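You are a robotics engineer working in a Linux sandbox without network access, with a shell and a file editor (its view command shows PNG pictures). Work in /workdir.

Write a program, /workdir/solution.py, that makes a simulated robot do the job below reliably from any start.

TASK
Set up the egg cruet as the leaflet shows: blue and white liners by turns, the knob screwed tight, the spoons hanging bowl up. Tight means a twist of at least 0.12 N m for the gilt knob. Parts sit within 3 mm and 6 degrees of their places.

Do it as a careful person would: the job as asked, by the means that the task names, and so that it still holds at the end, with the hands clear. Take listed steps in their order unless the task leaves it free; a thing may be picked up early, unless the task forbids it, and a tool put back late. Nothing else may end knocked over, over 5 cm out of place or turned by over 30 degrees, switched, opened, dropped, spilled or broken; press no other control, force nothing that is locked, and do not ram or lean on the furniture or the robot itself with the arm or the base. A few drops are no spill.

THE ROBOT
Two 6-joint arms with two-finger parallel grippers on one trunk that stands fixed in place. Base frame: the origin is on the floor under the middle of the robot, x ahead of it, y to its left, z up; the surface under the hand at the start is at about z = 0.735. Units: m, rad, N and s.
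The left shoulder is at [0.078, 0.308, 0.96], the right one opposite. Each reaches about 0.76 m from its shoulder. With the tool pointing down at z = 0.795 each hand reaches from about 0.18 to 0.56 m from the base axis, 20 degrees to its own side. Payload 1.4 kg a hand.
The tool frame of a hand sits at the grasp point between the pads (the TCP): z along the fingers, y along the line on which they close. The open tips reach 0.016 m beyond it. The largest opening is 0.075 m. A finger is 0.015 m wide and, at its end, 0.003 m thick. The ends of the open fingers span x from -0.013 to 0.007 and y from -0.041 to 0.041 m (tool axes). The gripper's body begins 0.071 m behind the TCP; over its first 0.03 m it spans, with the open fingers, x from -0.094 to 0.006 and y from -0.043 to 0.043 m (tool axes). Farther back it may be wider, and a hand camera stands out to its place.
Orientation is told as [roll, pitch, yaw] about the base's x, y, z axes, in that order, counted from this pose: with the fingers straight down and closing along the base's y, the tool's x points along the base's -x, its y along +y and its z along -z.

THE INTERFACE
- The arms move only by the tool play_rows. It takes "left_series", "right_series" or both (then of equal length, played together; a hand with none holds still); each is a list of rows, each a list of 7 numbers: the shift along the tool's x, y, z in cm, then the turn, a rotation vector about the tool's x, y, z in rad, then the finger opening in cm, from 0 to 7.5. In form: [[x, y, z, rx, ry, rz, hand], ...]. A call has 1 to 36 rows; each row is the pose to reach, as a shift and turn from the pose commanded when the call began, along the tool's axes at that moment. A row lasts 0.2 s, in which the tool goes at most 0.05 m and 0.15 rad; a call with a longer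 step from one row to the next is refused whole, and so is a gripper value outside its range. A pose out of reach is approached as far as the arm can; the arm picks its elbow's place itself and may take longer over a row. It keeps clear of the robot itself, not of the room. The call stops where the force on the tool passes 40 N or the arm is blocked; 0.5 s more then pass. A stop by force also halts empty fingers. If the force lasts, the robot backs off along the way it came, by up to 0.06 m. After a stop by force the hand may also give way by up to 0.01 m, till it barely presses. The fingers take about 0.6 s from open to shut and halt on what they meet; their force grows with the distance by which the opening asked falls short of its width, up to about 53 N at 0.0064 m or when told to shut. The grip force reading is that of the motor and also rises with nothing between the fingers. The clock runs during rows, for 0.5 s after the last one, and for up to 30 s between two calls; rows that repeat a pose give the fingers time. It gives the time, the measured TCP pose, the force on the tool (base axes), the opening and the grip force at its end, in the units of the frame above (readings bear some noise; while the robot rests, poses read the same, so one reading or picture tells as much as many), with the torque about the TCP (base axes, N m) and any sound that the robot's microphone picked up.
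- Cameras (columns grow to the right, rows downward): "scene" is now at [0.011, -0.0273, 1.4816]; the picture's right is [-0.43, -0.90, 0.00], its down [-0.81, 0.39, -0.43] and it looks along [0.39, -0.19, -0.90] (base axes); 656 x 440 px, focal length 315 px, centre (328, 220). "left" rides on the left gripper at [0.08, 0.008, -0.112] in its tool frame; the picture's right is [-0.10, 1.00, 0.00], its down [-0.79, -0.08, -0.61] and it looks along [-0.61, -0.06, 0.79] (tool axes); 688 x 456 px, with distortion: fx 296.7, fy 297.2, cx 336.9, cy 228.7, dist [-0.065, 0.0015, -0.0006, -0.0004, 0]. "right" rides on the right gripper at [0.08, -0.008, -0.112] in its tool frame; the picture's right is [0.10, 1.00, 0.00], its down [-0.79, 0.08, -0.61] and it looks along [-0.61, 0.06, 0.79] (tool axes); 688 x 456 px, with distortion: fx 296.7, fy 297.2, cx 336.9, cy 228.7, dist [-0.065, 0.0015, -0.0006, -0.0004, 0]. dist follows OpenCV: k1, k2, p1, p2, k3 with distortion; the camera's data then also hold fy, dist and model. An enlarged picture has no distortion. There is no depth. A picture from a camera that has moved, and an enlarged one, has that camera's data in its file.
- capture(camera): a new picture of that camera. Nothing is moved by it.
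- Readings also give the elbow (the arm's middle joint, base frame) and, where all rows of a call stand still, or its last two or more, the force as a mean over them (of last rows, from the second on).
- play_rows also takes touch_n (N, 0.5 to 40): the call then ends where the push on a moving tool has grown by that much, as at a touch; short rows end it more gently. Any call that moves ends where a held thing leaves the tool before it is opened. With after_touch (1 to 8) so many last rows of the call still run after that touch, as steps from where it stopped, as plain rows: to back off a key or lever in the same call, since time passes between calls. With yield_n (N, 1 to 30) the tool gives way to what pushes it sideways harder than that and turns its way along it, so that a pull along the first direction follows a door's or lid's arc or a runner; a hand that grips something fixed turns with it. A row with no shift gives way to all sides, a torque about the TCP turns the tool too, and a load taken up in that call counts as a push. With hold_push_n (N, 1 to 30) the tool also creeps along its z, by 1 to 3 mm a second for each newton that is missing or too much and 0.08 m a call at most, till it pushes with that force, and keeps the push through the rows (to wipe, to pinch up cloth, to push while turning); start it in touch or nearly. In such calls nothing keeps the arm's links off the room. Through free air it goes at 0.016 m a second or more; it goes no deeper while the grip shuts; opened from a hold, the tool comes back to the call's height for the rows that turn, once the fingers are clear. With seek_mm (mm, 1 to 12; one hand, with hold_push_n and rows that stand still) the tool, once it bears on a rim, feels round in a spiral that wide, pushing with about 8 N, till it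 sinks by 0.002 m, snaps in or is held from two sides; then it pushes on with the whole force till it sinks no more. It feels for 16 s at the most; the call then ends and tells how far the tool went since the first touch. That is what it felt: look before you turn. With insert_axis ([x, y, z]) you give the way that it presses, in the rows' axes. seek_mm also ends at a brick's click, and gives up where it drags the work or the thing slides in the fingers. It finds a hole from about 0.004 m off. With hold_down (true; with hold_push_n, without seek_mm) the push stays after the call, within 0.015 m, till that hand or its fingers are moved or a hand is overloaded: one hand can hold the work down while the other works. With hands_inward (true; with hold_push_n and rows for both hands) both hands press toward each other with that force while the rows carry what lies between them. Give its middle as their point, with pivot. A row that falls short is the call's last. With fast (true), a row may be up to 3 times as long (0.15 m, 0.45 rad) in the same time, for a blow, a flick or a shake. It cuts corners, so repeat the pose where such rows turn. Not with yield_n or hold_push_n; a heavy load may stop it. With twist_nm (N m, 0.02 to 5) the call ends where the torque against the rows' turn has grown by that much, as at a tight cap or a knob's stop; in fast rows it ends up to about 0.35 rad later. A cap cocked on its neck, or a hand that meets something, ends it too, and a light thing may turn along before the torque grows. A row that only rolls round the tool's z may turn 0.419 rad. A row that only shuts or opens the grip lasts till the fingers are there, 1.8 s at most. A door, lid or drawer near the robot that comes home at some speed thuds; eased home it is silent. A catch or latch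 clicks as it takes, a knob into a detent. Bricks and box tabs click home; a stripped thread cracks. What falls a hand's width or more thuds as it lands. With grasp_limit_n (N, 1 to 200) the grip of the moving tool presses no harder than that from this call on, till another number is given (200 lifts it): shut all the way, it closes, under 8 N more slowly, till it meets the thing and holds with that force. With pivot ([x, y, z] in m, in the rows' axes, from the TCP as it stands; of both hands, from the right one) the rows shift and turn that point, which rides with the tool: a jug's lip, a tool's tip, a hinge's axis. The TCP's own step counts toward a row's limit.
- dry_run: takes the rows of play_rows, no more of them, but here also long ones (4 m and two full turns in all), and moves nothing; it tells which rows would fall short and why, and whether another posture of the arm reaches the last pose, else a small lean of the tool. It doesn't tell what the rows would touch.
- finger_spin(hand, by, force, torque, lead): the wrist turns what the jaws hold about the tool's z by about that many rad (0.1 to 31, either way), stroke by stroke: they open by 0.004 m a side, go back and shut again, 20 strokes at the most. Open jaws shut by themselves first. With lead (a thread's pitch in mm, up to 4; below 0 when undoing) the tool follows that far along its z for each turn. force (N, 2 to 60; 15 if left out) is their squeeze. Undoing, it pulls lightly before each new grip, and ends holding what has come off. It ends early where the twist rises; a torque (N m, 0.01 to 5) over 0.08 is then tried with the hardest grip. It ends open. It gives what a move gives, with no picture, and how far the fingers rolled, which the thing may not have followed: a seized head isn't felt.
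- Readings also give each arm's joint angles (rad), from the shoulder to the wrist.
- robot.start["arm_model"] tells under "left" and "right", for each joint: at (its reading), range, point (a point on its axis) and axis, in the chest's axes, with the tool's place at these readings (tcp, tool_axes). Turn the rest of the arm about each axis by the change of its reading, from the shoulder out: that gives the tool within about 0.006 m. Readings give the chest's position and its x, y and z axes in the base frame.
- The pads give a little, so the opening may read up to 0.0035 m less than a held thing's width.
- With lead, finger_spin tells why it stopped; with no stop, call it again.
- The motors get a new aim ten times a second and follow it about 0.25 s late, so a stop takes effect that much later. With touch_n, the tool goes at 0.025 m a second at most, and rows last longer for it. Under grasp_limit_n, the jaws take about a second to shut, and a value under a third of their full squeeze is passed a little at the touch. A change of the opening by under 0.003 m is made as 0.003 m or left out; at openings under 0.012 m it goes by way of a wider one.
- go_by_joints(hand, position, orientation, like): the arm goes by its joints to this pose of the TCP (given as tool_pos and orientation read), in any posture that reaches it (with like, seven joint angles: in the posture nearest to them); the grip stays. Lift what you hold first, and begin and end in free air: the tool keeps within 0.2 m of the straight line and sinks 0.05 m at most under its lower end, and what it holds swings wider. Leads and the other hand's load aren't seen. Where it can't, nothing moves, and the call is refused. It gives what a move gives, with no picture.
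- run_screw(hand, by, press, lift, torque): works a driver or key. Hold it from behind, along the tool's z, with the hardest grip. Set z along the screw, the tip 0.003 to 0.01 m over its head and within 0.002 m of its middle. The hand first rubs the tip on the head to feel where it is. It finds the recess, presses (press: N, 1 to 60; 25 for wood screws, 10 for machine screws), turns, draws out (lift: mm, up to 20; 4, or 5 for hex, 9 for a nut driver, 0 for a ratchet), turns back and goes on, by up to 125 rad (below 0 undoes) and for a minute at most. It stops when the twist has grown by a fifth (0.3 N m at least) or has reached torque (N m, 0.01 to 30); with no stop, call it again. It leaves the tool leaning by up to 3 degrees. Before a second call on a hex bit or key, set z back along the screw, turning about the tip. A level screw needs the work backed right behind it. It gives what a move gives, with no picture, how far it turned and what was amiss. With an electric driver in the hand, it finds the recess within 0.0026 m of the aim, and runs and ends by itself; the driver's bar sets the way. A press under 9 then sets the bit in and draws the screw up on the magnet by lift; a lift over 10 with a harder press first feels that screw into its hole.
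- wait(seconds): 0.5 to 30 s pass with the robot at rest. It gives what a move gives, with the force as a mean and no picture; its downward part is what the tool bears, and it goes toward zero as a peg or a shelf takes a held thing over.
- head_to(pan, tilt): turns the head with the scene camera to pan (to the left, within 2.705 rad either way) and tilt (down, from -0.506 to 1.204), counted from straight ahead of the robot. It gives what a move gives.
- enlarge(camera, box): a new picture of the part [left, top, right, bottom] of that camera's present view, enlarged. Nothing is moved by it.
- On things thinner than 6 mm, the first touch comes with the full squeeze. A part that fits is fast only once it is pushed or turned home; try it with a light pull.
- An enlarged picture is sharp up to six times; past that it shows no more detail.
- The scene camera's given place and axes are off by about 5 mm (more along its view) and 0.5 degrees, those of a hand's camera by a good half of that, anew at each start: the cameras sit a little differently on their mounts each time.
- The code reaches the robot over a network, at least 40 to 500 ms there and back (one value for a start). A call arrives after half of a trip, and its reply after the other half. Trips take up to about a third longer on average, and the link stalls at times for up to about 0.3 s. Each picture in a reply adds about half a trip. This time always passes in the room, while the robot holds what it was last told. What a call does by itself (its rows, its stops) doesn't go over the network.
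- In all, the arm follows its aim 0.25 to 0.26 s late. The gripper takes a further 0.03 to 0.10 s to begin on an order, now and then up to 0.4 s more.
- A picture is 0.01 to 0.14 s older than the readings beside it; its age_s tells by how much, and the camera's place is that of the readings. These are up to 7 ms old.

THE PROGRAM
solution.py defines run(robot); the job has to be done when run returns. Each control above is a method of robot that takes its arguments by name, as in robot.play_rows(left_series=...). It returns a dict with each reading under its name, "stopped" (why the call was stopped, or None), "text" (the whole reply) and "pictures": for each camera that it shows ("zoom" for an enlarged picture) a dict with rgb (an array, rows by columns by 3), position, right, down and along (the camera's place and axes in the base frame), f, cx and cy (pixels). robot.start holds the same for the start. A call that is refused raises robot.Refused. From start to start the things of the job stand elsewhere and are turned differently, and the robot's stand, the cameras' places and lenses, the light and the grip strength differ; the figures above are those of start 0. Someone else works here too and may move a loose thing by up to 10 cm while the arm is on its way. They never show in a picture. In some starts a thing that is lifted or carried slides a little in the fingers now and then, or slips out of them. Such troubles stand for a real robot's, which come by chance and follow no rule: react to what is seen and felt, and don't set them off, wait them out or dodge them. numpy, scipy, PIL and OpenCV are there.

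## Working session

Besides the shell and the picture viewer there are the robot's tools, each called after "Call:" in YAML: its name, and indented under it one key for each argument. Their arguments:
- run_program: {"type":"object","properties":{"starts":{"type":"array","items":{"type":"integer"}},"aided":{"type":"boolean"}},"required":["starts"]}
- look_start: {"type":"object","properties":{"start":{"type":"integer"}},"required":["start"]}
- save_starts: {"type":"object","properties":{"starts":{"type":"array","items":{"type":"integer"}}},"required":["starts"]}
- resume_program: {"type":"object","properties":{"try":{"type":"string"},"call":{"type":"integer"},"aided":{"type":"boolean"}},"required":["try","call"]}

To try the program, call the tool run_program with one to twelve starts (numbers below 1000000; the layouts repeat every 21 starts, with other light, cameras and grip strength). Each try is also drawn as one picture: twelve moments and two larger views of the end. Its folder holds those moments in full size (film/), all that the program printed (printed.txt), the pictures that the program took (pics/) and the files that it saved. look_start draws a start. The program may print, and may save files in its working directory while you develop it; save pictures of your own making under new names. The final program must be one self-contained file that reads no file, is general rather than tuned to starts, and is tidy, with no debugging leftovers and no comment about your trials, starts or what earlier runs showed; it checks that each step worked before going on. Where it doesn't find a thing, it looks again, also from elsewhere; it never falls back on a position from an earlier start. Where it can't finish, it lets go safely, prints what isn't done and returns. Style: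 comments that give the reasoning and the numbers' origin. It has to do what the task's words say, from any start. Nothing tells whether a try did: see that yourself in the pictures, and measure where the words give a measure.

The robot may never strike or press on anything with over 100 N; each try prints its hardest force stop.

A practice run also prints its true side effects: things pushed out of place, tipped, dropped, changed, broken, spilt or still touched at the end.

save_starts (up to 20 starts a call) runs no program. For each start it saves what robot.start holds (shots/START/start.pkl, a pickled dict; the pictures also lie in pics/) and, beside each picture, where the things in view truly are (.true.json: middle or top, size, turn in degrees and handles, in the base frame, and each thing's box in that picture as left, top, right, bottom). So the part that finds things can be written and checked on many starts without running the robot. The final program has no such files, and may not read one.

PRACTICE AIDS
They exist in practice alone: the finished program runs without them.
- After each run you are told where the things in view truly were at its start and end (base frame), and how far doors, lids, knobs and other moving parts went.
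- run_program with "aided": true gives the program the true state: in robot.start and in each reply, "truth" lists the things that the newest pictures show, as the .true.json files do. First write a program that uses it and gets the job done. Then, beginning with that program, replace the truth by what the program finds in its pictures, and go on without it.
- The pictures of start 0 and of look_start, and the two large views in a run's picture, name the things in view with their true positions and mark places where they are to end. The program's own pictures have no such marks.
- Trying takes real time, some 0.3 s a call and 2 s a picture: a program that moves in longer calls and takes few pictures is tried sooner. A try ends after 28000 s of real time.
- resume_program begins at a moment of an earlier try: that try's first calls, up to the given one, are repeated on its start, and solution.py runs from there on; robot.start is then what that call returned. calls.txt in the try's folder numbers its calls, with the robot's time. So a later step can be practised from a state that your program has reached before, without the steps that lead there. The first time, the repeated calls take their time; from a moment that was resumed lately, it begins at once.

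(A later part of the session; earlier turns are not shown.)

```bash
cd /workdir && for s in 8 6 1; do echo == $s; grep -E "TAKE knob" runs/028_start$s/log.txt | cut -c12-150; grep -E "\] X " runs/028_start$s/log.txt | cut -c12-150; done; grep -A7 PROBE runs/028_start8/log.txt | cut -c1-170 | head -24
```

```text
== 8
 TAKE knob right cost 3.52 [ 571.1 -258.9  750.2] t90.8 y-158 turn 90 pitch 90 -> [ 456.5 -216.   755.8] t90.0 y-45 RELAY
 TAKE knob right cost 0.97 [ 456.  -217.2  759.5] t89.9 y-105 turn 0 pitch 65 -> [372.  -51.6 855.7] t0.0 y0 seat
 X 0 aside -1.8 sway 1.3 lined [-1.1 -1.6 10.9] > [-1.4 -0.1  2.1] F1
 X 1 aside -1.8 sway 0.0 lined [-1.4 -0.6  9.3] > [-2.1 -0.7  2.5] F-0
 X 2 aside -1.8 sway 1.3 lined [-2.   0.7 10.5] > [-1.8  0.   1.8] F-0
 X 3 aside -1.8 sway 0.0 lined [-1.9 -0.3 12.7] > [-0.8 -0.5 -0.2] F-0
 X 4 aside -1.8 sway 1.3 lined [-0.8 -0.5 10.9] > [-1.4 -0.3  1.5] F0
 X 5 aside -1.8 sway 0.0 lined [-1.5  0.5  8.7] > [-1.6  0.6  2.9] F1
 X 6 aside -1.8 sway 1.3 lined [-0.9 -0.2  9.6] > [-2.  -0.6  2.1] F1
 X 7 aside -1.8 sway 0.0 lined [-2.3 -0.3  9.5] > [-0.9  0.   1.7] F1
 X 8 aside -1.8 sway 1.3 lined [-2.2  0.5 10.3] > [-1.5  0.6  3.1] F0
 X 9 aside -1.8 sway 0.0 lined [-1.8  0.2  9.4] > [-0.8 -0.6  1.3] F0
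 X 10 aside -1.8 sway 1.3 lined [-1.3 -0.4 10.8] > [-1.5  0.6  2.2] F1
 X 11 aside -1.8 sway 0.0 lined [-2.3 -0.1 10. ] > [-0.8  1.   3. ] F0
 X 12 aside -1.8 sway 1.3 lined [-1.3 -1.9  9.8] > [-1.1  1.5  2.1] F-1
 X 13 aside -1.8 sway 0.0 lined [-1.9 -0.4  9.4] > [-1.3  1.3  3.2] F-0
== 6
 TAKE knob right cost 3.47 [ 433.2 -353.4  760.3] t91.4 y-163 turn 0 pitch 90 -> [ 271.1 -231.4  755.8] t90.0 y90 RELAY
 TAKE knob right cost 4.24 [ 432.5 -429.5  786. ] t163.0 y-51 turn -120 pitch 130 -> [ 471.1 -307.4  755.8] t90.0 y-90 RELAY
 TAKE knob right cost 0.62 [ 468.8 -305.3  760.8] t91.0 y91 turn 0 pitch 55 -> [371.1 -49.4 855.7] t0.0 y0 seat
 X 0 aside -1.8 sway 1.3 lined [-2.6 -0.2  7.8] > [-0.7  1.2  2.8] F-2
 X 1 aside -1.8 sway 0.0 lined [-1.9  0.4 11.6] > [-0.8  0.   2. ] F0
 X 2 aside -1.8 sway 1.3 lined [-1.2 -0.1 12.2] > [-0.5  0.3  2.3] F0
 X 3 aside -1.8 sway 0.0 lined [-2.2 -0.6 10.7] > [-0.8  0.4  1.5] F1
 X 4 aside -1.8 sway 1.3 lined [-1.9  0.6  8.3] > [-1.   0.4  3.5] F-0 > [0.4 0.3 0.8] F-1
 X 5 aside -1.8 sway 0.0 lined [-2.2  0.6  8. ] > [-0.8 -0.1  3. ] F0
 X 6 aside -1.8 sway 1.3 lined [-1.4 -0.  11.3] > [-0.5  1.2  2.5] F0
 X 7 aside -1.8 sway 0.0 lined [-1.4 -0.5  9.7] > [-0.9 -0.4  3. ] F-0
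 X 8 aside -1.8 sway 1.3 lined [-2.8 -0.6  8.6] > [0.3 1.  2.9] F0
 X 9 aside -1.8 sway 0.0 lined [-2.2  0.5 11.1] > [-0.9 -0.4  3.3] F2
 X 10 aside -1.8 sway 1.3 lined [-1.6 -0.6  7.9] > [-0.2  1.2  2.5] F-1
 X 11 aside -1.8 sway 0.0 lined [-1.4 -0.4 13.1] > [-1.   1.6  2.5] F0
 X 12 aside -1.8 sway 1.3 lined [-2.1  0.1  9.6] > [-1.   0.6  4.1] F1 > [0.6 0.6 0.5] F0
 X 13 aside -1.8 sway 0.0 lined [-1.5 -0.6 10.6] > [-0.5  0.8  3. ] F1
== 1
 TAKE knob right cost 2.84 [ 578.6 -328.   751.5] t89.9 y79 turn 180 pitch 75 -> [346.8 174.4 748.1] t90.0 y-135 RELAY
 TAKE knob left cost 0.34 [357.6 189.  748.2] t74.8 y-135 turn 0 pitch 40 -> [431.2  -1.1 848. ] t0.0 y-0 seat
 X 0 aside -1.8 sway 1.3 lined [-2.4  0.9  9. ] > [-0.5 -0.   4. ] F1 > [-1.7 -1.  -0.6] F-0
 X 1 aside -1.8 sway 0.0 lined [-1.6 -1.7  7.9] > [-1.4  0.5  2.8] F2
 X 2 aside -1.8 sway 1.3 lined [-2.5  0.1 10.6] > [-2.   0.8  1.3] F0
 X 3 aside -1.8 sway 0.0 lined [-0.5 -0.1 10.1] > [-1.7 -0.6  3.1] F1
 X 4 aside -1.8 sway 1.3 lined [-1.5  0.1  9.1] > [-2.   0.6  0.9] F1
 X 5 aside -1.8 sway 0.0 lined [-1.6  0.   9.4] > [-0.8  0.3  2.8] F1
 X 6 aside -1.8 sway 1.3 lined [-2.1 -0.  10.6] > [-2.1  0.2  1. ] F0
 X 7 aside -1.8 sway 0.0 lined [-1.6  0.5  9.2] > [-1.4 -0.2  1.6] F1
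 X 8 aside -1.8 sway 1.3 lined [-2.5  0.3  9.1] > [-1.3 -0.2  3. ] F0
 X 9 aside -1.8 sway 0.0 lined [-0.8  0.8 10.1] > [-1.6 -0.1  2.4] F1
 X 10 aside -1.8 sway 1.3 lined [-1.  -0.8 10.6] > [-1.8  0.1  1.6] F-0
 X 11 aside -1.8 sway 0.0 lined [-0.7 -2.4  9.7] > [-1.1  1.3  2.9] F-0
 X 12 aside -1.8 sway 1.3 lined [-0.9  0.5 10.1] > [-2.1 -0.3  1. ] F-0
 X 13 aside -1.8 sway 0.0 lined [-1.7  0.3 11.6] > [-1.2  0.1  1.4] F1
[ 74   117] PROBE 1.2 -1.2:every row is in reach
-0.8:every row is in reach
-0.4:every row is in reach
0:every row is in reach
0.4:every row is in reach
0.8:every row is in reach
1.2:every row is in reach
[ 74   118] PROBE 1.57 -1.2:every row is in reach
-0.8:every row is in reach
-0.4:every row is in reach
0:every row is in reach
0.4:every row is in reach
0.8:every row is in reach
1.2:every row is in reach
[ 74   119] PROBE 1.94 -1.2:every row is in reach
-0.8:every row is in reach
-0.4:every row is in reach
0:every row is in reach
0.4:every row is in reach
0.8:every row is in reach
1.2:every row is in reach
[ 78   123]   stand [372.  -51.6 758.7] t0.0 y0
```

```bash
cd /workdir && grep -n -E "TAKE|NOTE|LEFT|LINED|HELD|HELPER|jaws" runs/028_start2/log.txt | cut -c1-170 | head -70
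```

```text
57:[ 90   134] TAKE ring right cost 0.08 [ 537.2 -364.4  740. ] t0.5 y0 turn -15 pitch 5 -> [ 421.1 -154.5  840.3] t0.0 y0 seat
63:[ 94   139] LEFT -0.0
64:[ 95   141]   jaws w 28.2 f 32.6 F [0.0, -0.3, 1.7]
71:[ 99   147]   HELD [-8.4 -9.3  3.9] [-3.3  0.8  0.1] firm 0.11
76:[101   151]   HELD [ 0.1 -0.  -0. ] [ 0.  -0.1 -0. ] firm 0.85
80:[104   153]   LINED [ 0.6  0.3 22. ] [0.3 0.1 0.2] target [ 0.6 12.3 -1.7] [-1.5 -0.4  0.5]
82:[105   155] LEFT 16.2
83:[105   155] NOTE missed
87:[108   161]   HELPER across 0.94 far 0.28
93:[111   166]   HELD [-1.  -1.2  1. ] [-5.2  4.5 -0. ] firm 0.47
100:[115   173]   HELD [-0.   0.1 -0.5] [-0.6 -0.3  0. ] firm 0.81
104:[118   177]   LINED [ 0.2  0.9 19. ] [ 0.1 -0.  -0.2] target [ 2.4 10.8 -0.3] [-1.1 -0.2  0.1]
106:[119   179] LEFT 15.1
107:[119   179] NOTE missed
115:[124   186]   HELD [-0.4 -0.5  0.8] [-4.7  5.   0.3] firm 0.37
122:[128   193]   HELD [-0.1 -0.4 -0.4] [-0.2 -0.1 -0.5] firm 0.77
126:[131   196]   LINED [ 0.8  0.8 21.1] [-0.1 -0.3  0. ] target [ 4.6 13.5  1.3] [-1.1 -0.   0. ]
128:[132   198] LEFT 12.8
129:[132   198] NOTE missed
137:[137   205]   HELD [-3.2 -3.1  1.8] [-3.8  4.3  1.4] firm 0.34
144:[141   211]   HELD [ 2.6  3.2 -1.2] [-1.7  0.6 -0.8] firm 0.41
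148:[144   215]   LINED [ 0.5  0.1 20.4] [ 0.1  0.1 -0.1] target [ 1.7 10.3  2.1] [-1.2  0.1 -0.3]
150:[145   217] LEFT 12.6
151:[145   217] NOTE missed
154:[147   219] NOTE Trying again: the ring does not go onto its seat.
155:[148   220]   jaws w 75.0 f 0.1 F [-0.2, 0.5, -0.4]
167:[159   240]   HELD [-1.  -1.6  0.8] [0.1 1.1 0.5] firm 0.74
172:[161   243]   HELD [-0.  -0.1  0.1] [0. 0. 0.] firm 0.71
176:[164   246]   LINED [ 0.6 -0.7 22.6] [ 0.4 -0.2 -0.1] target [ 3.3 14.1  1.9] [-1.   0.1 -0.3]
178:[165   248] LEFT 11.3
179:[165   248] NOTE missed
183:[168   255]   HELPER across 0.94 far 0.28
189:[171   260]   HELD [-6.3 -6.5  3.1] [-5.   5.1  0.5] firm 0.26
196:[175   267]   HELD [ 3.9  4.4 -1.1] [-2.4  3.2  0.4] firm 0.29
200:[178   271]   LINED [ 0.2  0.1 19.2] [ 0.1 -0.  -0.1] target [5.7 8.7 2.7] [0.2 0.6 1.8]
202:[179   273] LEFT 13.1
203:[179   273] NOTE missed
211:[184   281]   HELD [ 1.   0.6 -1.8] [-1.7  0.4 -0.3] firm 0.76
218:[188   288]   HELD [-1.9 -1.7  0.9] [0.6 0.2 0.2] firm 0.73
222:[191   292]   LINED [-0.1 -0.1 20.1] [-0.2 -0.1  0. ] target [ 4.2 11.8  3.4] [ 0.5 -0.3  0.2]
224:[192   294] LEFT 11.8
225:[192   294] NOTE missed
233:[197   302]   HELD [-3.3 -4.   2.2] [ 4.3 -4.1 -0.4] firm 0.37
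240:[201   310]   HELD [ 1.3  1.8 -1.7] [-3.3  3.7  2.5] firm 0.28
244:[204   314]   LINED [ 1.9  0.2 20.5] [ 0.2 -0.4 -0.1] target [0.9 5.5 3.3] [ 1.1 -0.1  2.7]
246:[205   317] LEFT 12.8
247:[205   317] NOTE missed
250:[207   321] NOTE Trying again: the ring does not go onto its seat.
251:[208   322]   jaws w 75.0 f 0.0 F [0.2, 0.5, 0.7]
259:[217   338] NOTE put down
263:[219   345]   HELD [ 1.1 -4.8 -0.2] [ 0.   0.4 -2.1] firm 0.38
265:[220   350] LEFT -3.7
266:[221   351]   jaws w 42.1 f 0.5 F [0.5, 0.3, 2.7]
271:[250   395] TAKE ring right cost 0.07 [ 490.  -433.1  740.5] t0.5 y0 turn 0 pitch 5 -> [ 421.1 -154.5  840.3] t0.0 y0 seat
277:[254   401] LEFT -1.0
278:[255   404]   jaws w 28.3 f 32.7 F [-2.2, 0.7, 1.2]
285:[259   414]   HELD [-9.5 -0.6  2.9] [-1.4  5.5  2.5] firm 0.20
290:[261   417]   HELD [-0.1 -0.   0.1] [-0.2  0.1  0.1] firm 0.78
294:[264   421]   LINED [-0.  -0.1 19.5] [ 0.   0.2 -0.1] target [ 8.7  5.3 -1.4] [-0.6  1.4  0.2]
296:[265   423] LEFT 12.9
297:[265   423] NOTE missed
301:[268   431]   HELPER across 0.95 far 0.28
307:[271   436]   HELD [-3.7 -0.3  1.6] [-0.7 18.3  3.6] firm 0.24
308:[271   436] NOTE Trying again: the ring has turned in the fingers.
309:[272   438]   jaws w 75.0 f 0.0 F [0.8, 0.3, -0.3]
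321:[302   491]   HELD [-0.1 -0.3  0.4] [0.1 0.2 0. ] firm 0.82
326:[304   495]   HELD [-0.1 -0.1  0.1] [-0.   0.1  0. ] firm 0.73
330:[307   499]   LINED [ 0.8  0.4 20.2] [ 0.2 -0.1  0.1] target [ 1.  13.4  1.9] [-0.9 -0.5 -0.2]
332:[308   501] LEFT 12.1
333:[308   501] NOTE missed
```

```bash
cd /workdir && sed -n 1,110p runs/028_start2/log.txt | grep -v "every row" | cut -c1-190
```

```text
[  1     4]   travel r err [-10.9  -6.   17.7] [-1.3  2.6 -0. ] F [0.3, -1.8, 1.3] w 75.0 
[  2     5]   travel l err [1.  0.5 1.4] [ 0.1 -0.   0.2] F [0.7, 0.2, 1.9] w 75.0 
[ 20    20] LAST
[ 52    73]   stand [ 421.1 -154.5  755.3] t0.0 y0
[ 52    73] SURVEY missing {} new knob[ 630.9 -409.   747.1] t83.8 y-67; cup[ 644.2 -242.3  739.3] t18.0 y-180
[ 56    78]   stand [ 421.1 -154.5  755.3] t0.0 y0
[ 56    78] SURVEY missing {} new 
[ 57    81]   travel l err [-1.  -0.1  1.2] [-0.1  0.   0. ] F [0.3, 0.3, 0.2] w 75.0 
[ 58    83]   #44 stand 0.93 [ 7.4 20.8  6.6] [ 4.5 -1.1 -2.5]
[ 59    85]   travel l err [ 1.9 -0.1  2.5] [ 0.1  0.  -0. ] F [0.2, 0.0, 0.9] w 75.0 
[ 60    86]   #45 stand 0.88 [ 1.6  4.  -7.5] [1.  0.9 0.1]
[ 61    87]   travel l err [ 1.8  0.4 -0. ] [-0.1 -0.1 -0. ] F [-3.4, 1.4, -1.0] w 75.0 
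[ 62    88]   #46 stand 0.84 [0.2 1.8 3.1] [-0.7  0.4  0. ]
[ 63    90]   travel l err [-1.   0.8  0.6] [-0.2 -0.  -0.1] F [-0.9, 4.7, -0.9] w 75.0 
[ 64    92]   #47 stand 0.88 [-1.7 -0.8 -0.4] [ 0.2  0.1 -0. ]
[ 64    93] CAL left [-1.   0.8  0.7 -3.9 -2.7  2.6] [-14.4   4.    4. ] [-3.3  1.6  4.2]
[ 65    96]   travel l err [1.  0.6 2.6] [ 0.1  0.  -0.3] F [0.0, 0.6, 1.0] w 75.0 
[ 69   100]   stand [ 421.1 -154.5  755.3] t0.0 y0
[ 69   100] SURVEY missing {} new 
[ 73   104]   stand [ 421.1 -154.5  755.3] t0.0 y0
[ 73   104] SURVEY missing {} new 
[ 74   106]   travel r err [-11.   -6.3  -0.7] [-1.2  2.5 -0.2] F [3.5, 0.8, 1.8] w 75.0 
[ 75   108]   #50 stand 0.90 [15.   2.7 16. ] [ 1.5 -3.9 -5.1]
[ 76   110]   travel r err [-13.7  -7.    0. ] [-1.3  2.2  0.2] F [-0.4, 0.8, 0.0] w 75.0 
[ 77   111]   #51 stand 0.93 [-5.5 -1.2 -5.7] [-0.3  1.3  0. ]
[ 78   114]   travel r err [-16.   -5.8  -3.7] [-1.2  2.5 -0.1] F [-3.3, -4.9, 0.1] w 75.0 
[ 79   116]   #52 stand 0.86 [-11.   -0.4  -0.6] [ 0.1  0.9 -0.1]
[ 80   118]   travel r err [-11.2  -6.8   3.7] [-1.   2.5 -0.1] F [-0.9, 0.7, -0.3] w 75.0 
[ 81   120]   #53 stand 0.87 [ 1.4  1.6 -1.5] [0.3 0.2 0.1]
[ 81   121] CAL right [ 2.3 -0.1 -4.7  7.5 -2.5 -2.8] [ 15.6 -23.6 -30.2] [-13.6  11.5   0.5]
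[ 82   123]   travel r err [-12.3  -4.9  18.3] [-1.3  2.3  0.2] F [1.0, -1.4, 1.8] w 75.0 
[ 86   127]   stand [ 421.1 -154.5  755.3] t0.0 y0
[ 86   127] SURVEY missing {} new 
[ 90   134]   stand [ 421.1 -154.5  755.3] t0.0 y0
[ 90   134] SURVEY missing {} new 
[ 90   134] TAKE ring right cost 0.08 [ 537.2 -364.4  740. ] t0.5 y0 turn -15 pitch 5 -> [ 421.1 -154.5  840.3] t0.0 y0 seat
[ 91   136]   travel r err [-16.8  -8.9  -2.8] [-1.5  2.3  0.1] F [0.3, 0.0, 1.2] w 42.0 
[ 92   137]   #56 ring 0.56 [21.9  3.1 -6.1] [-0.5  0.3  0.7]
[ 92   137]   #57 ring 0.76 [0.  0.2 0.5] [-0.5  1.1 -0.4]
[ 93   138]   sink r err [-13.8  -2.3   0.6] [-0.3  2.6 -0.3] F [-3.8, 0.1, -0.2] w 42.0 
[ 94   139]   sink r err [-2.2 -0.3 -0. ] [ 0.   0.8 -0.2] F [-6.0, 0.3, 1.6] w 42.0 
[ 94   139] LEFT -0.0
[ 95   141]   jaws w 28.2 f 32.6 F [0.0, -0.3, 1.7]
[ 97   144]   sink r err [ 1.   1.4 -0.9] [-0.   0.   0.1] F [-0.4, 0.0, -2.1] w 28.1 
[ 97   144]   rise r err [-18.9  -9.5 -11.8] [-1.1  3.   0.1] F [-0.4, 0.0, -2.1] w 28.1 
[ 98   146]   travel r err [-14.6  -5.8  -7. ] [-1.2  2.8 -0. ] F [3.0, 0.6, -0.6] w 28.1 
[ 99   147]   #58 stand 0.84 [ 1.2  8.1 -2.4] [-1.4 -0.2  0.7]
[ 99   147]   #59 ring 0.83 [-8.4 -9.3  3.9] [-3.3  0.8  0.1]
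[ 99   147]   #60 ring 0.83 [-0.  -0.   0.1] [-0.1  0.1  0. ]
[ 99   147]   HELD [-8.4 -9.3  3.9] [-3.3  0.8  0.1] firm 0.11
[100   149]   sink r err [ -3.5 -10.9  -1.2] [-2.6  0.9 -0.1] F [-0.1, 0.0, -0.9] w 28.1 
[101   150]   #61 stand 0.93 [ 1.2 10.1 -1.6] [-1.5 -0.4  0.5]
[101   150]   #62 ring 0.85 [ 0.1 -0.  -0. ] [ 0.  -0.1 -0. ]
[101   151]   #63 ring 0.85 [-0. -0.  0.] [-0.  0.  0.]
[101   151]   HELD [ 0.1 -0.  -0. ] [ 0.  -0.1 -0. ] firm 0.85
[102   152]   sink r err [ -3.6 -11.5   1.9] [-2.4  1.   0.1] F [0.3, -0.3, -1.0] w 28.1 
[103   153]   sink r err [-1.9 -0.4 -3.2] [-0.5  0.4 -0.2] F [-3.8, -4.0, -2.4] w 28.1 
[104   153]   sink r err [0.6 0.2 2. ] [0.3 0.1 0.2] F [-0.5, 0.4, -2.1] w 28.1 
[104   153]   LINED [ 0.6  0.3 22. ] [0.3 0.1 0.2] target [ 0.6 12.3 -1.7] [-1.5 -0.4  0.5]
[105   155]   sink r err [ 1.   0.6 16.2] [ 0.8 -1.6 -0.3] F [-0.1, 0.6, 5.6] w 28.1 
[105   155] LEFT 16.2
[105   155] NOTE missed
[107   157]   sink r err [ 2.  -1.1 -2.8] [ 0.   0.3 -0.1] F [-1.0, -0.1, -1.8] w 28.1 
[107   157]   rise r err [-14.3  -7.4 -10.4] [-1.4  3.1 -0. ] F [-1.0, -0.1, -1.8] w 28.1 
[108   161]   travel l err [-0.1 -0.8  0.3] [0.1 0.1 0.3] F [0.8, -0.9, 0.8] w 75.0 
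[108   161]   HELPER across 0.94 far 0.28
[109   162]   #64 stand 0.96 [ 1.2  8.6 -0.8] [-0.7 -0.3  0.2]
[110   163]   #65 stand 0.88 [ 0.3  1.  -0.2] [0.2 0.1 0.1]
[111   164]   #66 ring 0.82 [-0.9 -1.2  0.9] [-5.3  4.4 -0.1]
[111   165]   #67 ring 0.82 [-0. -0.  0.] [-0. -0. -0.]
[111   166]   #68 ACROSS 0.47 [-0.1 -0.1  0.2] [0.2 0.1 0. ]
[111   166]   HELD [-1.  -1.2  1. ] [-5.2  4.5 -0. ] firm 0.47
[112   168]   sink r err [ -5.9 -11.6   2.2] [-2.7  1.3 -0.3] F [1.5, 1.1, -0.7] w 28.1 
[113   169]   #69 stand 0.96 [ 2.8  9.2 -0.3] [-1.1 -0.2  0.1]
[114   170]   #70 stand 0.87 [ 0.3  0.9 -0.1] [0.3 0.2 0.1]
[115   171]   #71 ring 0.81 [ 0.1  0.1 -0.2] [-0.3 -0.1 -0. ]
[115   172]   #72 ring 0.81 [-0. -0. -0.] [-0. -0. -0.]
[115   173]   #73 ACROSS 0.49 [-0.1  0.  -0.3] [-0.4 -0.2  0.1]
[115   173]   HELD [-0.   0.1 -0.5] [-0.6 -0.3  0. ] firm 0.81
[116   175]   sink r err [ -6.  -10.   -0.1] [-2.6  0.7 -0.1] F [-5.2, -2.4, -2.3] w 28.1 
[117   176]   sink r err [ 0.2 -2.  -1.7] [-0.   0.5 -0. ] F [-1.1, -0.8, -2.0] w 28.1 
[118   177]   sink r err [ 0.3  0.9 -1. ] [ 0.1 -0.  -0.2] F [-3.0, -0.8, -2.4] w 28.1 
[118   177]   LINED [ 0.2  0.9 19. ] [ 0.1 -0.  -0.2] target [ 2.4 10.8 -0.3] [-1.1 -0.2  0.1]
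[119   179]   sink r err [ 2.1  1.  15.1] [ 0.8 -1.4 -0.1] F [2.7, 2.0, 6.5] w 28.1 
[119   179] LEFT 15.1
[119   179] NOTE missed
[121   181]   sink r err [-1.   1.5 -2.4] [-0.   0.3 -0.1] F [-1.0, -1.6, -2.0] w 28.1 
[121   181]   rise r err [-16.5  -7.3 -10.7] [-1.6  3.2  0. ] F [-1.0, -1.6, -2.0] w 28.1 
[122   182]   #74 stand 0.91 [ 0.7 10.5  0.8] [-1.   0.   0.2]
```

```bash
cd /workdir && grep -n "inverse(" src/*.py | grep -v "^src/z" | cut -c1-170
```

```text
src/a_core.py:146:    def inverse(self, goals):
src/e_arm.py:77:        self.q = self.model.inverse(pose(reply[self.side + "_tool_pos"], axes @ FINGERS_DOWN))[0][0]
src/e_arm.py:102:        self.q = self.model.inverse(camera_of(picture) @ inv(self.told_mount))[0][0]
src/e_arm.py:167:        return self.chain.inverse([nudged(start, change * (k + 1) / count) for k in range(count)])[0]
src/e_arm.py:194:        self.play(self.chain.inverse(path)[0], 0.7 * sway)
src/e_arm.py:213:        return self.play(self.chain.inverse(path)[0], 0.01, **options)
src/e_arm.py:239:                    lowest, path = cost, np.vstack([up, across, down[::-1], self.chain.inverse(goal)[0]])
src/f_plan.py:75:        (q, low), (_, high) = arm.chain.inverse(tools[fine]), arm.chain.inverse(raised)
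src/g_job.py:126:        q, reserve = arm.chain.inverse(poses)
src/g_job.py:136:            traits = arm.chain.inverse(poses)[0] * [1, 1, 1, 1, 1, 0.4]
src/g_job.py:148:        work = arm.chain.inverse([shifted(arm.aimed, nearer + z * UP) for z in np.linspace(0.02, -depth, 6)])[0]
```

```bash
cd /workdir && cat src/c_vision.py
```

```text
# ---------------------------------------------------------------- finding shapes in pictures

def camera_of(picture):
    axes = np.c_[picture["right"], picture["down"], picture["along"]]
    return pose(picture["position"], turn(rotvec(axes)))


class View:
    """A picture without distortion and the pose of its camera (x right, y down, z along)."""

    BINS = 16  # directions of an edge that the coarse search tells apart

    def __init__(self, picture, camera):
        self.camera, self.f = camera, picture["f"]
        self.centre = np.array([picture["cx"], picture["cy"]]) - 0.5
        self.size = np.array(picture["rgb"].shape[1::-1])
        rgb = cv2.GaussianBlur(picture["rgb"].astype(np.float32), (0, 0), 0.8)
        r, g, b = cv2.split(rgb)
        # Gilt swallows blue, whatever it mirrors; so does wood, but that is redder.
        gilt = np.maximum(0.55 * (g - b - 0.7 * np.maximum(r - g, 0)) / (g + b + 20), -0.02)
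        self.layers = np.dstack([rgb, cv2.GaussianBlur(gilt, (0, 0), 0.8)])
        self.maps = {}

    def pixels(self, points):
        seen = carry(inv(self.camera), points)
        return self.centre + self.f * seen[..., :2] / np.maximum(seen[..., 2:], 0.01)

    def pixels_per_metre(self, point):
        return self.f / max(carry(inv(self.camera), point)[2], 0.01)

    def on_level(self, pixels, z):
        """Where the pixels' rays meet the level z."""
        slopes = (np.atleast_2d(pixels) - self.centre) / self.f
        rays = np.c_[slopes, np.ones(len(slopes))] @ self.camera[:3, :3].T
        return self.camera[:3, 3] + rays * (z - self.camera[2, 3]) / rays[:, 2:]

    def colours(self, pixels):
        return cv2.remap(self.layers, np.float32(pixels), None, cv2.INTER_LINEAR,
                         borderMode=cv2.BORDER_REPLICATE)

    @staticmethod
    def strength(change, brightness, tint):
        """How clear an edge is, from the layers' change over two pixels outward. The factors
        make a faint but sure edge of either kind come out near 0.1."""
        if tint == GILT:
            return -4.5 * change[..., 3]
        size = np.sqrt(np.einsum("...i,...i", change[..., :3], change[..., :3]) / 3)
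        if tint == DARK:
            size = size * (change[..., :3].max(-1) > 0)
        return size / (brightness + 20)

    def edge_map(self, tint, slack):
        """For each direction and pixel: is there such an edge within `slack` pixels? Speckle and
        glitter have edges everywhere, so half of the neighbourhood's mean is taken off."""
        if (tint, slack) not in self.maps:
            dx, dy = (cv2.Sobel(self.layers, -1, *order, scale=0.25) for order in ((1, 0), (0, 1)))
            brightness = cv2.blur(self.layers[..., 1], (9, 9))
            count = self.BINS // 2 if tint == PLAIN else self.BINS
            raw = [self.strength(np.float32(np.cos(a)) * dx + np.float32(np.sin(a)) * dy,
                                 brightness, tint)
                   for a in np.arange(count) * 2 * np.pi / self.BINS]
            maps = []
            for k, across in enumerate(raw):
                clear = np.maximum(across - np.abs(raw[(k + self.BINS // 4) % count]), 0)
                clear = cv2.dilate(clear / (clear + 0.1), np.ones((2 * slack + 1,) * 2))
                maps.append(clear - 0.5 * cv2.blur(clear, (8 * slack + 9,) * 2))
            self.maps[tint, slack] = np.array(maps)
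        return self.maps[tint, slack]

    def nearest_edges(self, pixels, normals, tints, reach):
        """Searches `reach` pixels either way along each normal. Gives the distance to the best
        edge there, near ones being preferred, and its strength."""
        step = max(0.5, reach / 16)
        offsets = np.arange(-np.ceil(reach / step) - 1, np.ceil(reach / step) + 2) * step
        line, wide = pixels[:, None] + offsets[:, None] * normals[:, None], max(1, step)
        outer, inner = (self.colours(line + s * wide * normals[:, None]) for s in (1, -1))
        brightness = outer[..., :3].mean((1, 2))[:, None]
        edge = np.zeros(line.shape[:2])
        for tint in np.unique(tints):
            rows = tints == tint
            edge[rows] = self.strength((outer - inner)[rows], brightness[rows], tint)
        before, here, after = edge[:, :-2], edge[:, 1:-1], edge[:, 2:]
        peaks = np.where((here > before) & (here >= after), np.maximum(here, 0), 0)
        best = np.argmax(peaks / (peaks + 0.2) * np.exp(-0.7 * (offsets[1:-1] / reach) ** 2), 1)
        before, here, after, peaks = (v[np.arange(len(best)), best]
                                      for v in (before, here, after, peaks))
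        between = 0.5 * (before - after) / np.minimum(before - 2 * here + after, -1e-9)
        return offsets[1:-1][best] + step * np.clip(between, -0.5, 0.5), peaks

    def outline(self, shape, T, others=(), spacing=2.0 * MM):
        """The shape's edge points that are in sight (in its own frame), their outward normals in
        the picture, and their tints. `others` are (solid, pose) pairs that may hide them."""
        eye, found = self.camera[:3, 3], []
        for solid, place in shape.at(T):
            points, runs, outs = solid.edges(carry(inv(place), eye), spacing)
            outs = outs @ inv(place)[:3, :3]
            found.append(np.c_[carry(place, points), runs @ place[:3, :3].T,
                               outs / np.linalg.norm(outs, axis=1, keepdims=True),
                               np.full(len(points), solid.tint)])
        found = np.vstack(found)
        pixels = self.pixels(found[:, :3])
        found = found[np.all((pixels > 3) & (pixels < self.size - 4), axis=1)]
        lifted = found[:, :3] + 0.7 * MM * found[:, 6:9]  # off the surface, or it would hide itself
        found = found[~self.covered(lifted, shape.at(T) + list(others))]
        points, runs, outs, tints = np.split(found, [3, 6, 9], axis=1)
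        pixels = self.pixels(points)
        normals = (self.pixels(points + 1e-4 * runs) - pixels)[:, ::-1] * [1, -1]
        normals /= np.linalg.norm(normals, axis=1, keepdims=True) + 1e-12
        normals[np.sum(normals * (self.pixels(points + 1e-4 * outs) - pixels), 1) < 0] *= -1
        return carry(inv(T), points), normals, tints[:, 0].astype(int)

    def covered(self, points, others):
        """Which of the points are hidden by any of the (solid, pose) pairs."""
        hidden = np.zeros(len(points), bool)
        for solid, place in others:
            hidden |= solid.hides(carry(inv(place), points), carry(inv(place), self.camera[:3, 3]))
        return hidden

    def clarity(self, shape, T, others):
        """How well the picture's edges run along the shape's outline (1 at best), in the direction where
        they do so least. Speckle has edges in all directions, and a table's edge in one only."""
        points, normals, _ = self.outline(shape, T, others)
        dx, dy = (cv2.Sobel(self.layers[..., :3], -1, *order, scale=0.25) for order in ((1, 0), (0, 1)))
        column, row = np.round(self.pixels(carry(T, points))).astype(int).T
        xx, xy, yy, brightness = (cv2.GaussianBlur(image.mean(2), (0, 0), 1.5)[row, column]
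                                  for image in (dx * dx, dx * dy, dy * dy, self.layers[..., :3]))
        x, y = normals.T
        agreement = ((xx - yy) * (x * x - y * y) + 4 * xy * x * y) / (xx + yy + (0.03 * (brightness + 20)) ** 2)
        return eigvalsh((normals.T * agreement) @ normals, normals.T @ normals + 2 * np.eye(2))[0]

    def gilt_cover(self, points):
        """The area that the points cover on gilt, less that which they cover elsewhere."""
        cell = 2 * MM * self.pixels_per_metre(points.mean(0))
        cells = np.unique(np.round(self.pixels(points) / cell), axis=0)
        return np.sign(self.colours(cells[None] * cell)[0, :, 3] - 0.06).sum() * (cell / self.f) ** 2

    def scan(self, shape, T, shifts, stride, others=()):
        """A coarse score for the shape at T moved by each of the shifts, which lie stride apart."""
        points, normals, tints = self.outline(shape, T, others, spacing=4 * MM)
        if len(points) < 8:
            return np.zeros(len(shifts))
        chosen = np.unique(np.linspace(0, len(points) - 1, 120).astype(int))
        points, normals, tints = points[chosen], normals[chosen], tints[chosen]
        seen = (np.float32(carry(inv(self.camera) @ T, points)).T[:, None]
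                + np.float32(shifts @ self.camera[:3, :3]).T[..., None])
        column, row = (np.clip(seen[i] / seen[2] * np.float32(self.f) + np.float32(self.centre[i])
                               + 0.5, 0, self.size[i] - 1).astype(np.int32) for i in (0, 1))
        bins = np.round(np.arctan2(*normals.T[::-1]) * self.BINS / (2 * np.pi)).astype(int)
        slack = 2 ** int(np.log2(max(0.6 * stride * self.pixels_per_metre(T[:3, 3]), 1)))
        total = 0
        for tint in np.unique(tints):
            maps, own = self.edge_map(tint, slack), tints == tint
            total = total + maps[bins[own] % len(maps), row[:, own], column[:, own]].sum(1)
        return total / len(points)


Match = namedtuple("Match", "pose score doubt")  # score: 0 to 1; doubt: the pose's covariance


def doubt(shift, tilt, axes=np.eye(3), lever=np.zeros(3)):
    """The covariance of a pose from its spreads along and about the given axes. The turns are
    about a point from which `lever` leads to the pose's origin."""
    spread = np.kron(np.eye(2), axes) * np.r_[np.broadcast_to(shift, 3), np.broadcast_to(tilt, 3)]
    spread[:3] += np.cross(spread[3:].T, lever).T
    return spread @ spread.T


def fit(sights, shape, T, reach, expected, spread):
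    """Moves the shape from T till its edges lie on those in the pictures. `sights` are pairs of a
    view and the solids that may hide the shape in it. The search starts `reach` (m) wide and
    narrows; what the pictures leave open is settled by the expected pose and its covariance."""
    prior, rounds = inv(spread), max(0, int(np.ceil(np.log(reach / shape.grain) / np.log(1.5))))
    for round_, reach in enumerate(reach / 1.5 ** np.minimum(np.arange(rounds + 2), rounds)):
        if round_ % 3 == 0:
            outlines = [view.outline(shape, T, others) for view, others in sights]
        slopes, gaps, weights, widths, scores = [], [], [], [], []
        for (view, _), (points, normals, tints) in zip(sights, outlines):
            if len(points) < 8:
                continue
            points = carry(T, points)
            pixels, seen = view.pixels(points), carry(inv(view.camera), points)
            width = max(1.5, reach * view.f / seen[:, 2].mean())
            gap, strength = view.nearest_edges(pixels, normals, tints, width)
            push = np.c_[normals, -np.sum(normals * seen[:, :2], 1) / seen[:, 2]]
            push = (push * view.f / seen[:, 2:]) @ view.camera[:3, :3].T
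            slopes.append(np.c_[push, np.cross(points - T[:3, 3], push)])
            gaps.append(gap)
            weights.append(strength ** 2 / (strength ** 2 + 0.06 ** 2))
            widths.append(np.full(len(gap), 0.4 * width))
            scores.append(weights[-1] * (np.abs(gap) < 0.7 * width))
        if not slopes:
            return Match(T, 0.0, spread)
        slope, gap, weight, width = map(np.concatenate, (slopes, gaps, weights, widths))
        change, off = np.zeros(6), difference(expected, T)
        for _ in range(3):  # neighbouring points err alike, so each counts as a quarter only
            trust = 0.25 * weight / (width ** 2 + (gap - slope @ change) ** 2)
            normal = slope.T @ (slope * trust[:, None]) + prior
            change = np.linalg.solve(normal, slope.T @ (trust * gap) + prior @ off)
        T = nudged(T, change)
    scores = np.concatenate(scores)  # a handful of points may match anything
    return Match(T, float(scores.sum() / max(len(scores), 30)), inv(normal))


def peaks_of(places, scores, count, apart):
    """The indices of the best scores whose places are at least `apart` from each other."""
    chosen, scores = [], np.array(scores, float)
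    while len(chosen) < count and scores.max(initial=0) > 0:
        chosen.append(int(np.argmax(scores)))
        scores[np.linalg.norm(places - places[chosen[-1]], axis=1) < apart] = 0
    return chosen


def lattice(stride, *half_widths):
    axes = [np.arange(-int(half / stride), int(half / stride) + 1) * stride for half in half_widths]
    return np.stack(np.meshgrid(*axes), -1).reshape(-1, len(axes))


def locate_from(sights, shape, guesses, window, spread, tries=3):
    """The best match of the shape near any of the guessed poses; window holds the half widths of
    the search along x, y and z."""
    stride = max(1.5 * MM, max(window) / 20)
    shifts = lattice(stride, *window)
    scores = [sum(view.scan(shape, T, shifts, stride, others) for view, others in sights) for T in guesses]
    best = Match(guesses[0], 0.0, spread)
    starts = [(row[k], shifted(T, shifts[k])) for T, row in zip(guesses, scores)
              for k in peaks_of(shifts, row, tries, 2.5 * stride)]
    for _, T in sorted(starts, key=lambda start: -start[0])[:tries]:
        best = max(best, fit(sights, shape, T, 1.5 * stride, T, spread), key=lambda match: match.score)
    return best


def locate(view, shape, guesses, window, spread, others=(), tries=3):
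    return locate_from([(view, others)], shape, guesses, window, spread, tries)


def tied(sights, shape, T, window):
    """Pictures from several places of a hand disagree by some mm. Searches each for the shape, which
    stays turned as at T. Gives the sights with their cameras shifted till they agree, and that pose."""
    places = [locate(view, shape, [T], window, doubt(3 * MM, 0.002), others).pose[:3, 3] for view, others in sights]
    middle, sights = np.mean(places, 0), [(copy(view), others) for view, others in sights]
    for (view, _), place in zip(sights, places):
        view.camera = shifted(view.camera, middle - place)
    return sights, pose(middle, T[:3, :3])


def locate_part(view, shape, guesses, window, spread, others=(), tries=3):
    """As locate, with a second search for what a first one may miss: the turn of the ring's small holes."""
    match = locate(view, shape, guesses, window, spread, others, tries)
    if shape is not RING:
        return match
    guesses = match.pose @ spun(np.arange(-30, 30, 3) * DEG)
    return max(match, locate(view, shape, guesses, [3 * MM] * 3, spread, others, tries),
               key=lambda option: option.score)


def fit_across(first, second, shape, T, spread):
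    """One picture tells little of a thing's distance and of its lean along the line of sight. A second
    one from the side is searched for just these two. Then the thing is fitted to both."""
    middle = carry(T, shape.middle)
    ray = unit(middle - first[0].camera[:3, 3])
    shifts = lattice(0.5 * MM, 20 * MM, 2 * MM) @ [ray, T[:3, 2]]
    leans = [swung(T, middle, a * DEG * unit(np.cross(ray, T[:3, 2]))) for a in range(-40, 41)]
    scores = np.array([second[0].scan(shape, lean, shifts, 0.5 * MM, second[1]) for lean in leans])
    i, j = np.unravel_index(np.argmax(scores), scores.shape)
    T = shifted(leans[i], shifts[j])
    return fit([first, second], shape, T, 0.8 * MM, T, spread)._replace(score=scores.max())


def mosaic(pictures):
    """Joins enlargements of one view. Their borders fade into each other and so make no edges."""
    f = min(p["f"] for p in pictures)
    corners = np.array([(np.array([[0, 0], p["rgb"].shape[1::-1]]) - [p["cx"], p["cy"]]) * f / p["f"]
                        for p in pictures])
    centre = -corners[:, 0].min(0)
    size = tuple(np.ceil(corners[:, 1].max(0) + centre).astype(int))
    total = 0
    for p, (corner, _) in zip(pictures, corners):
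        rows, columns = (np.minimum(np.arange(n), np.arange(n)[::-1]) + 1e-2 for n in p["rgb"].shape[:2])
        weight = np.float32(np.outer(rows, columns))[..., None]
        scale = f / p["f"]
        place = np.c_[scale * np.eye(2), corner + centre + 0.5 * scale - 0.5]
        total = total + cv2.warpAffine(np.dstack([p["rgb"] * weight, weight]), place, size)
    return dict(pictures[0], rgb=total[..., :3] / (total[..., 3:] + 1e-9), f=f,
                cx=centre[0], cy=centre[1])
```

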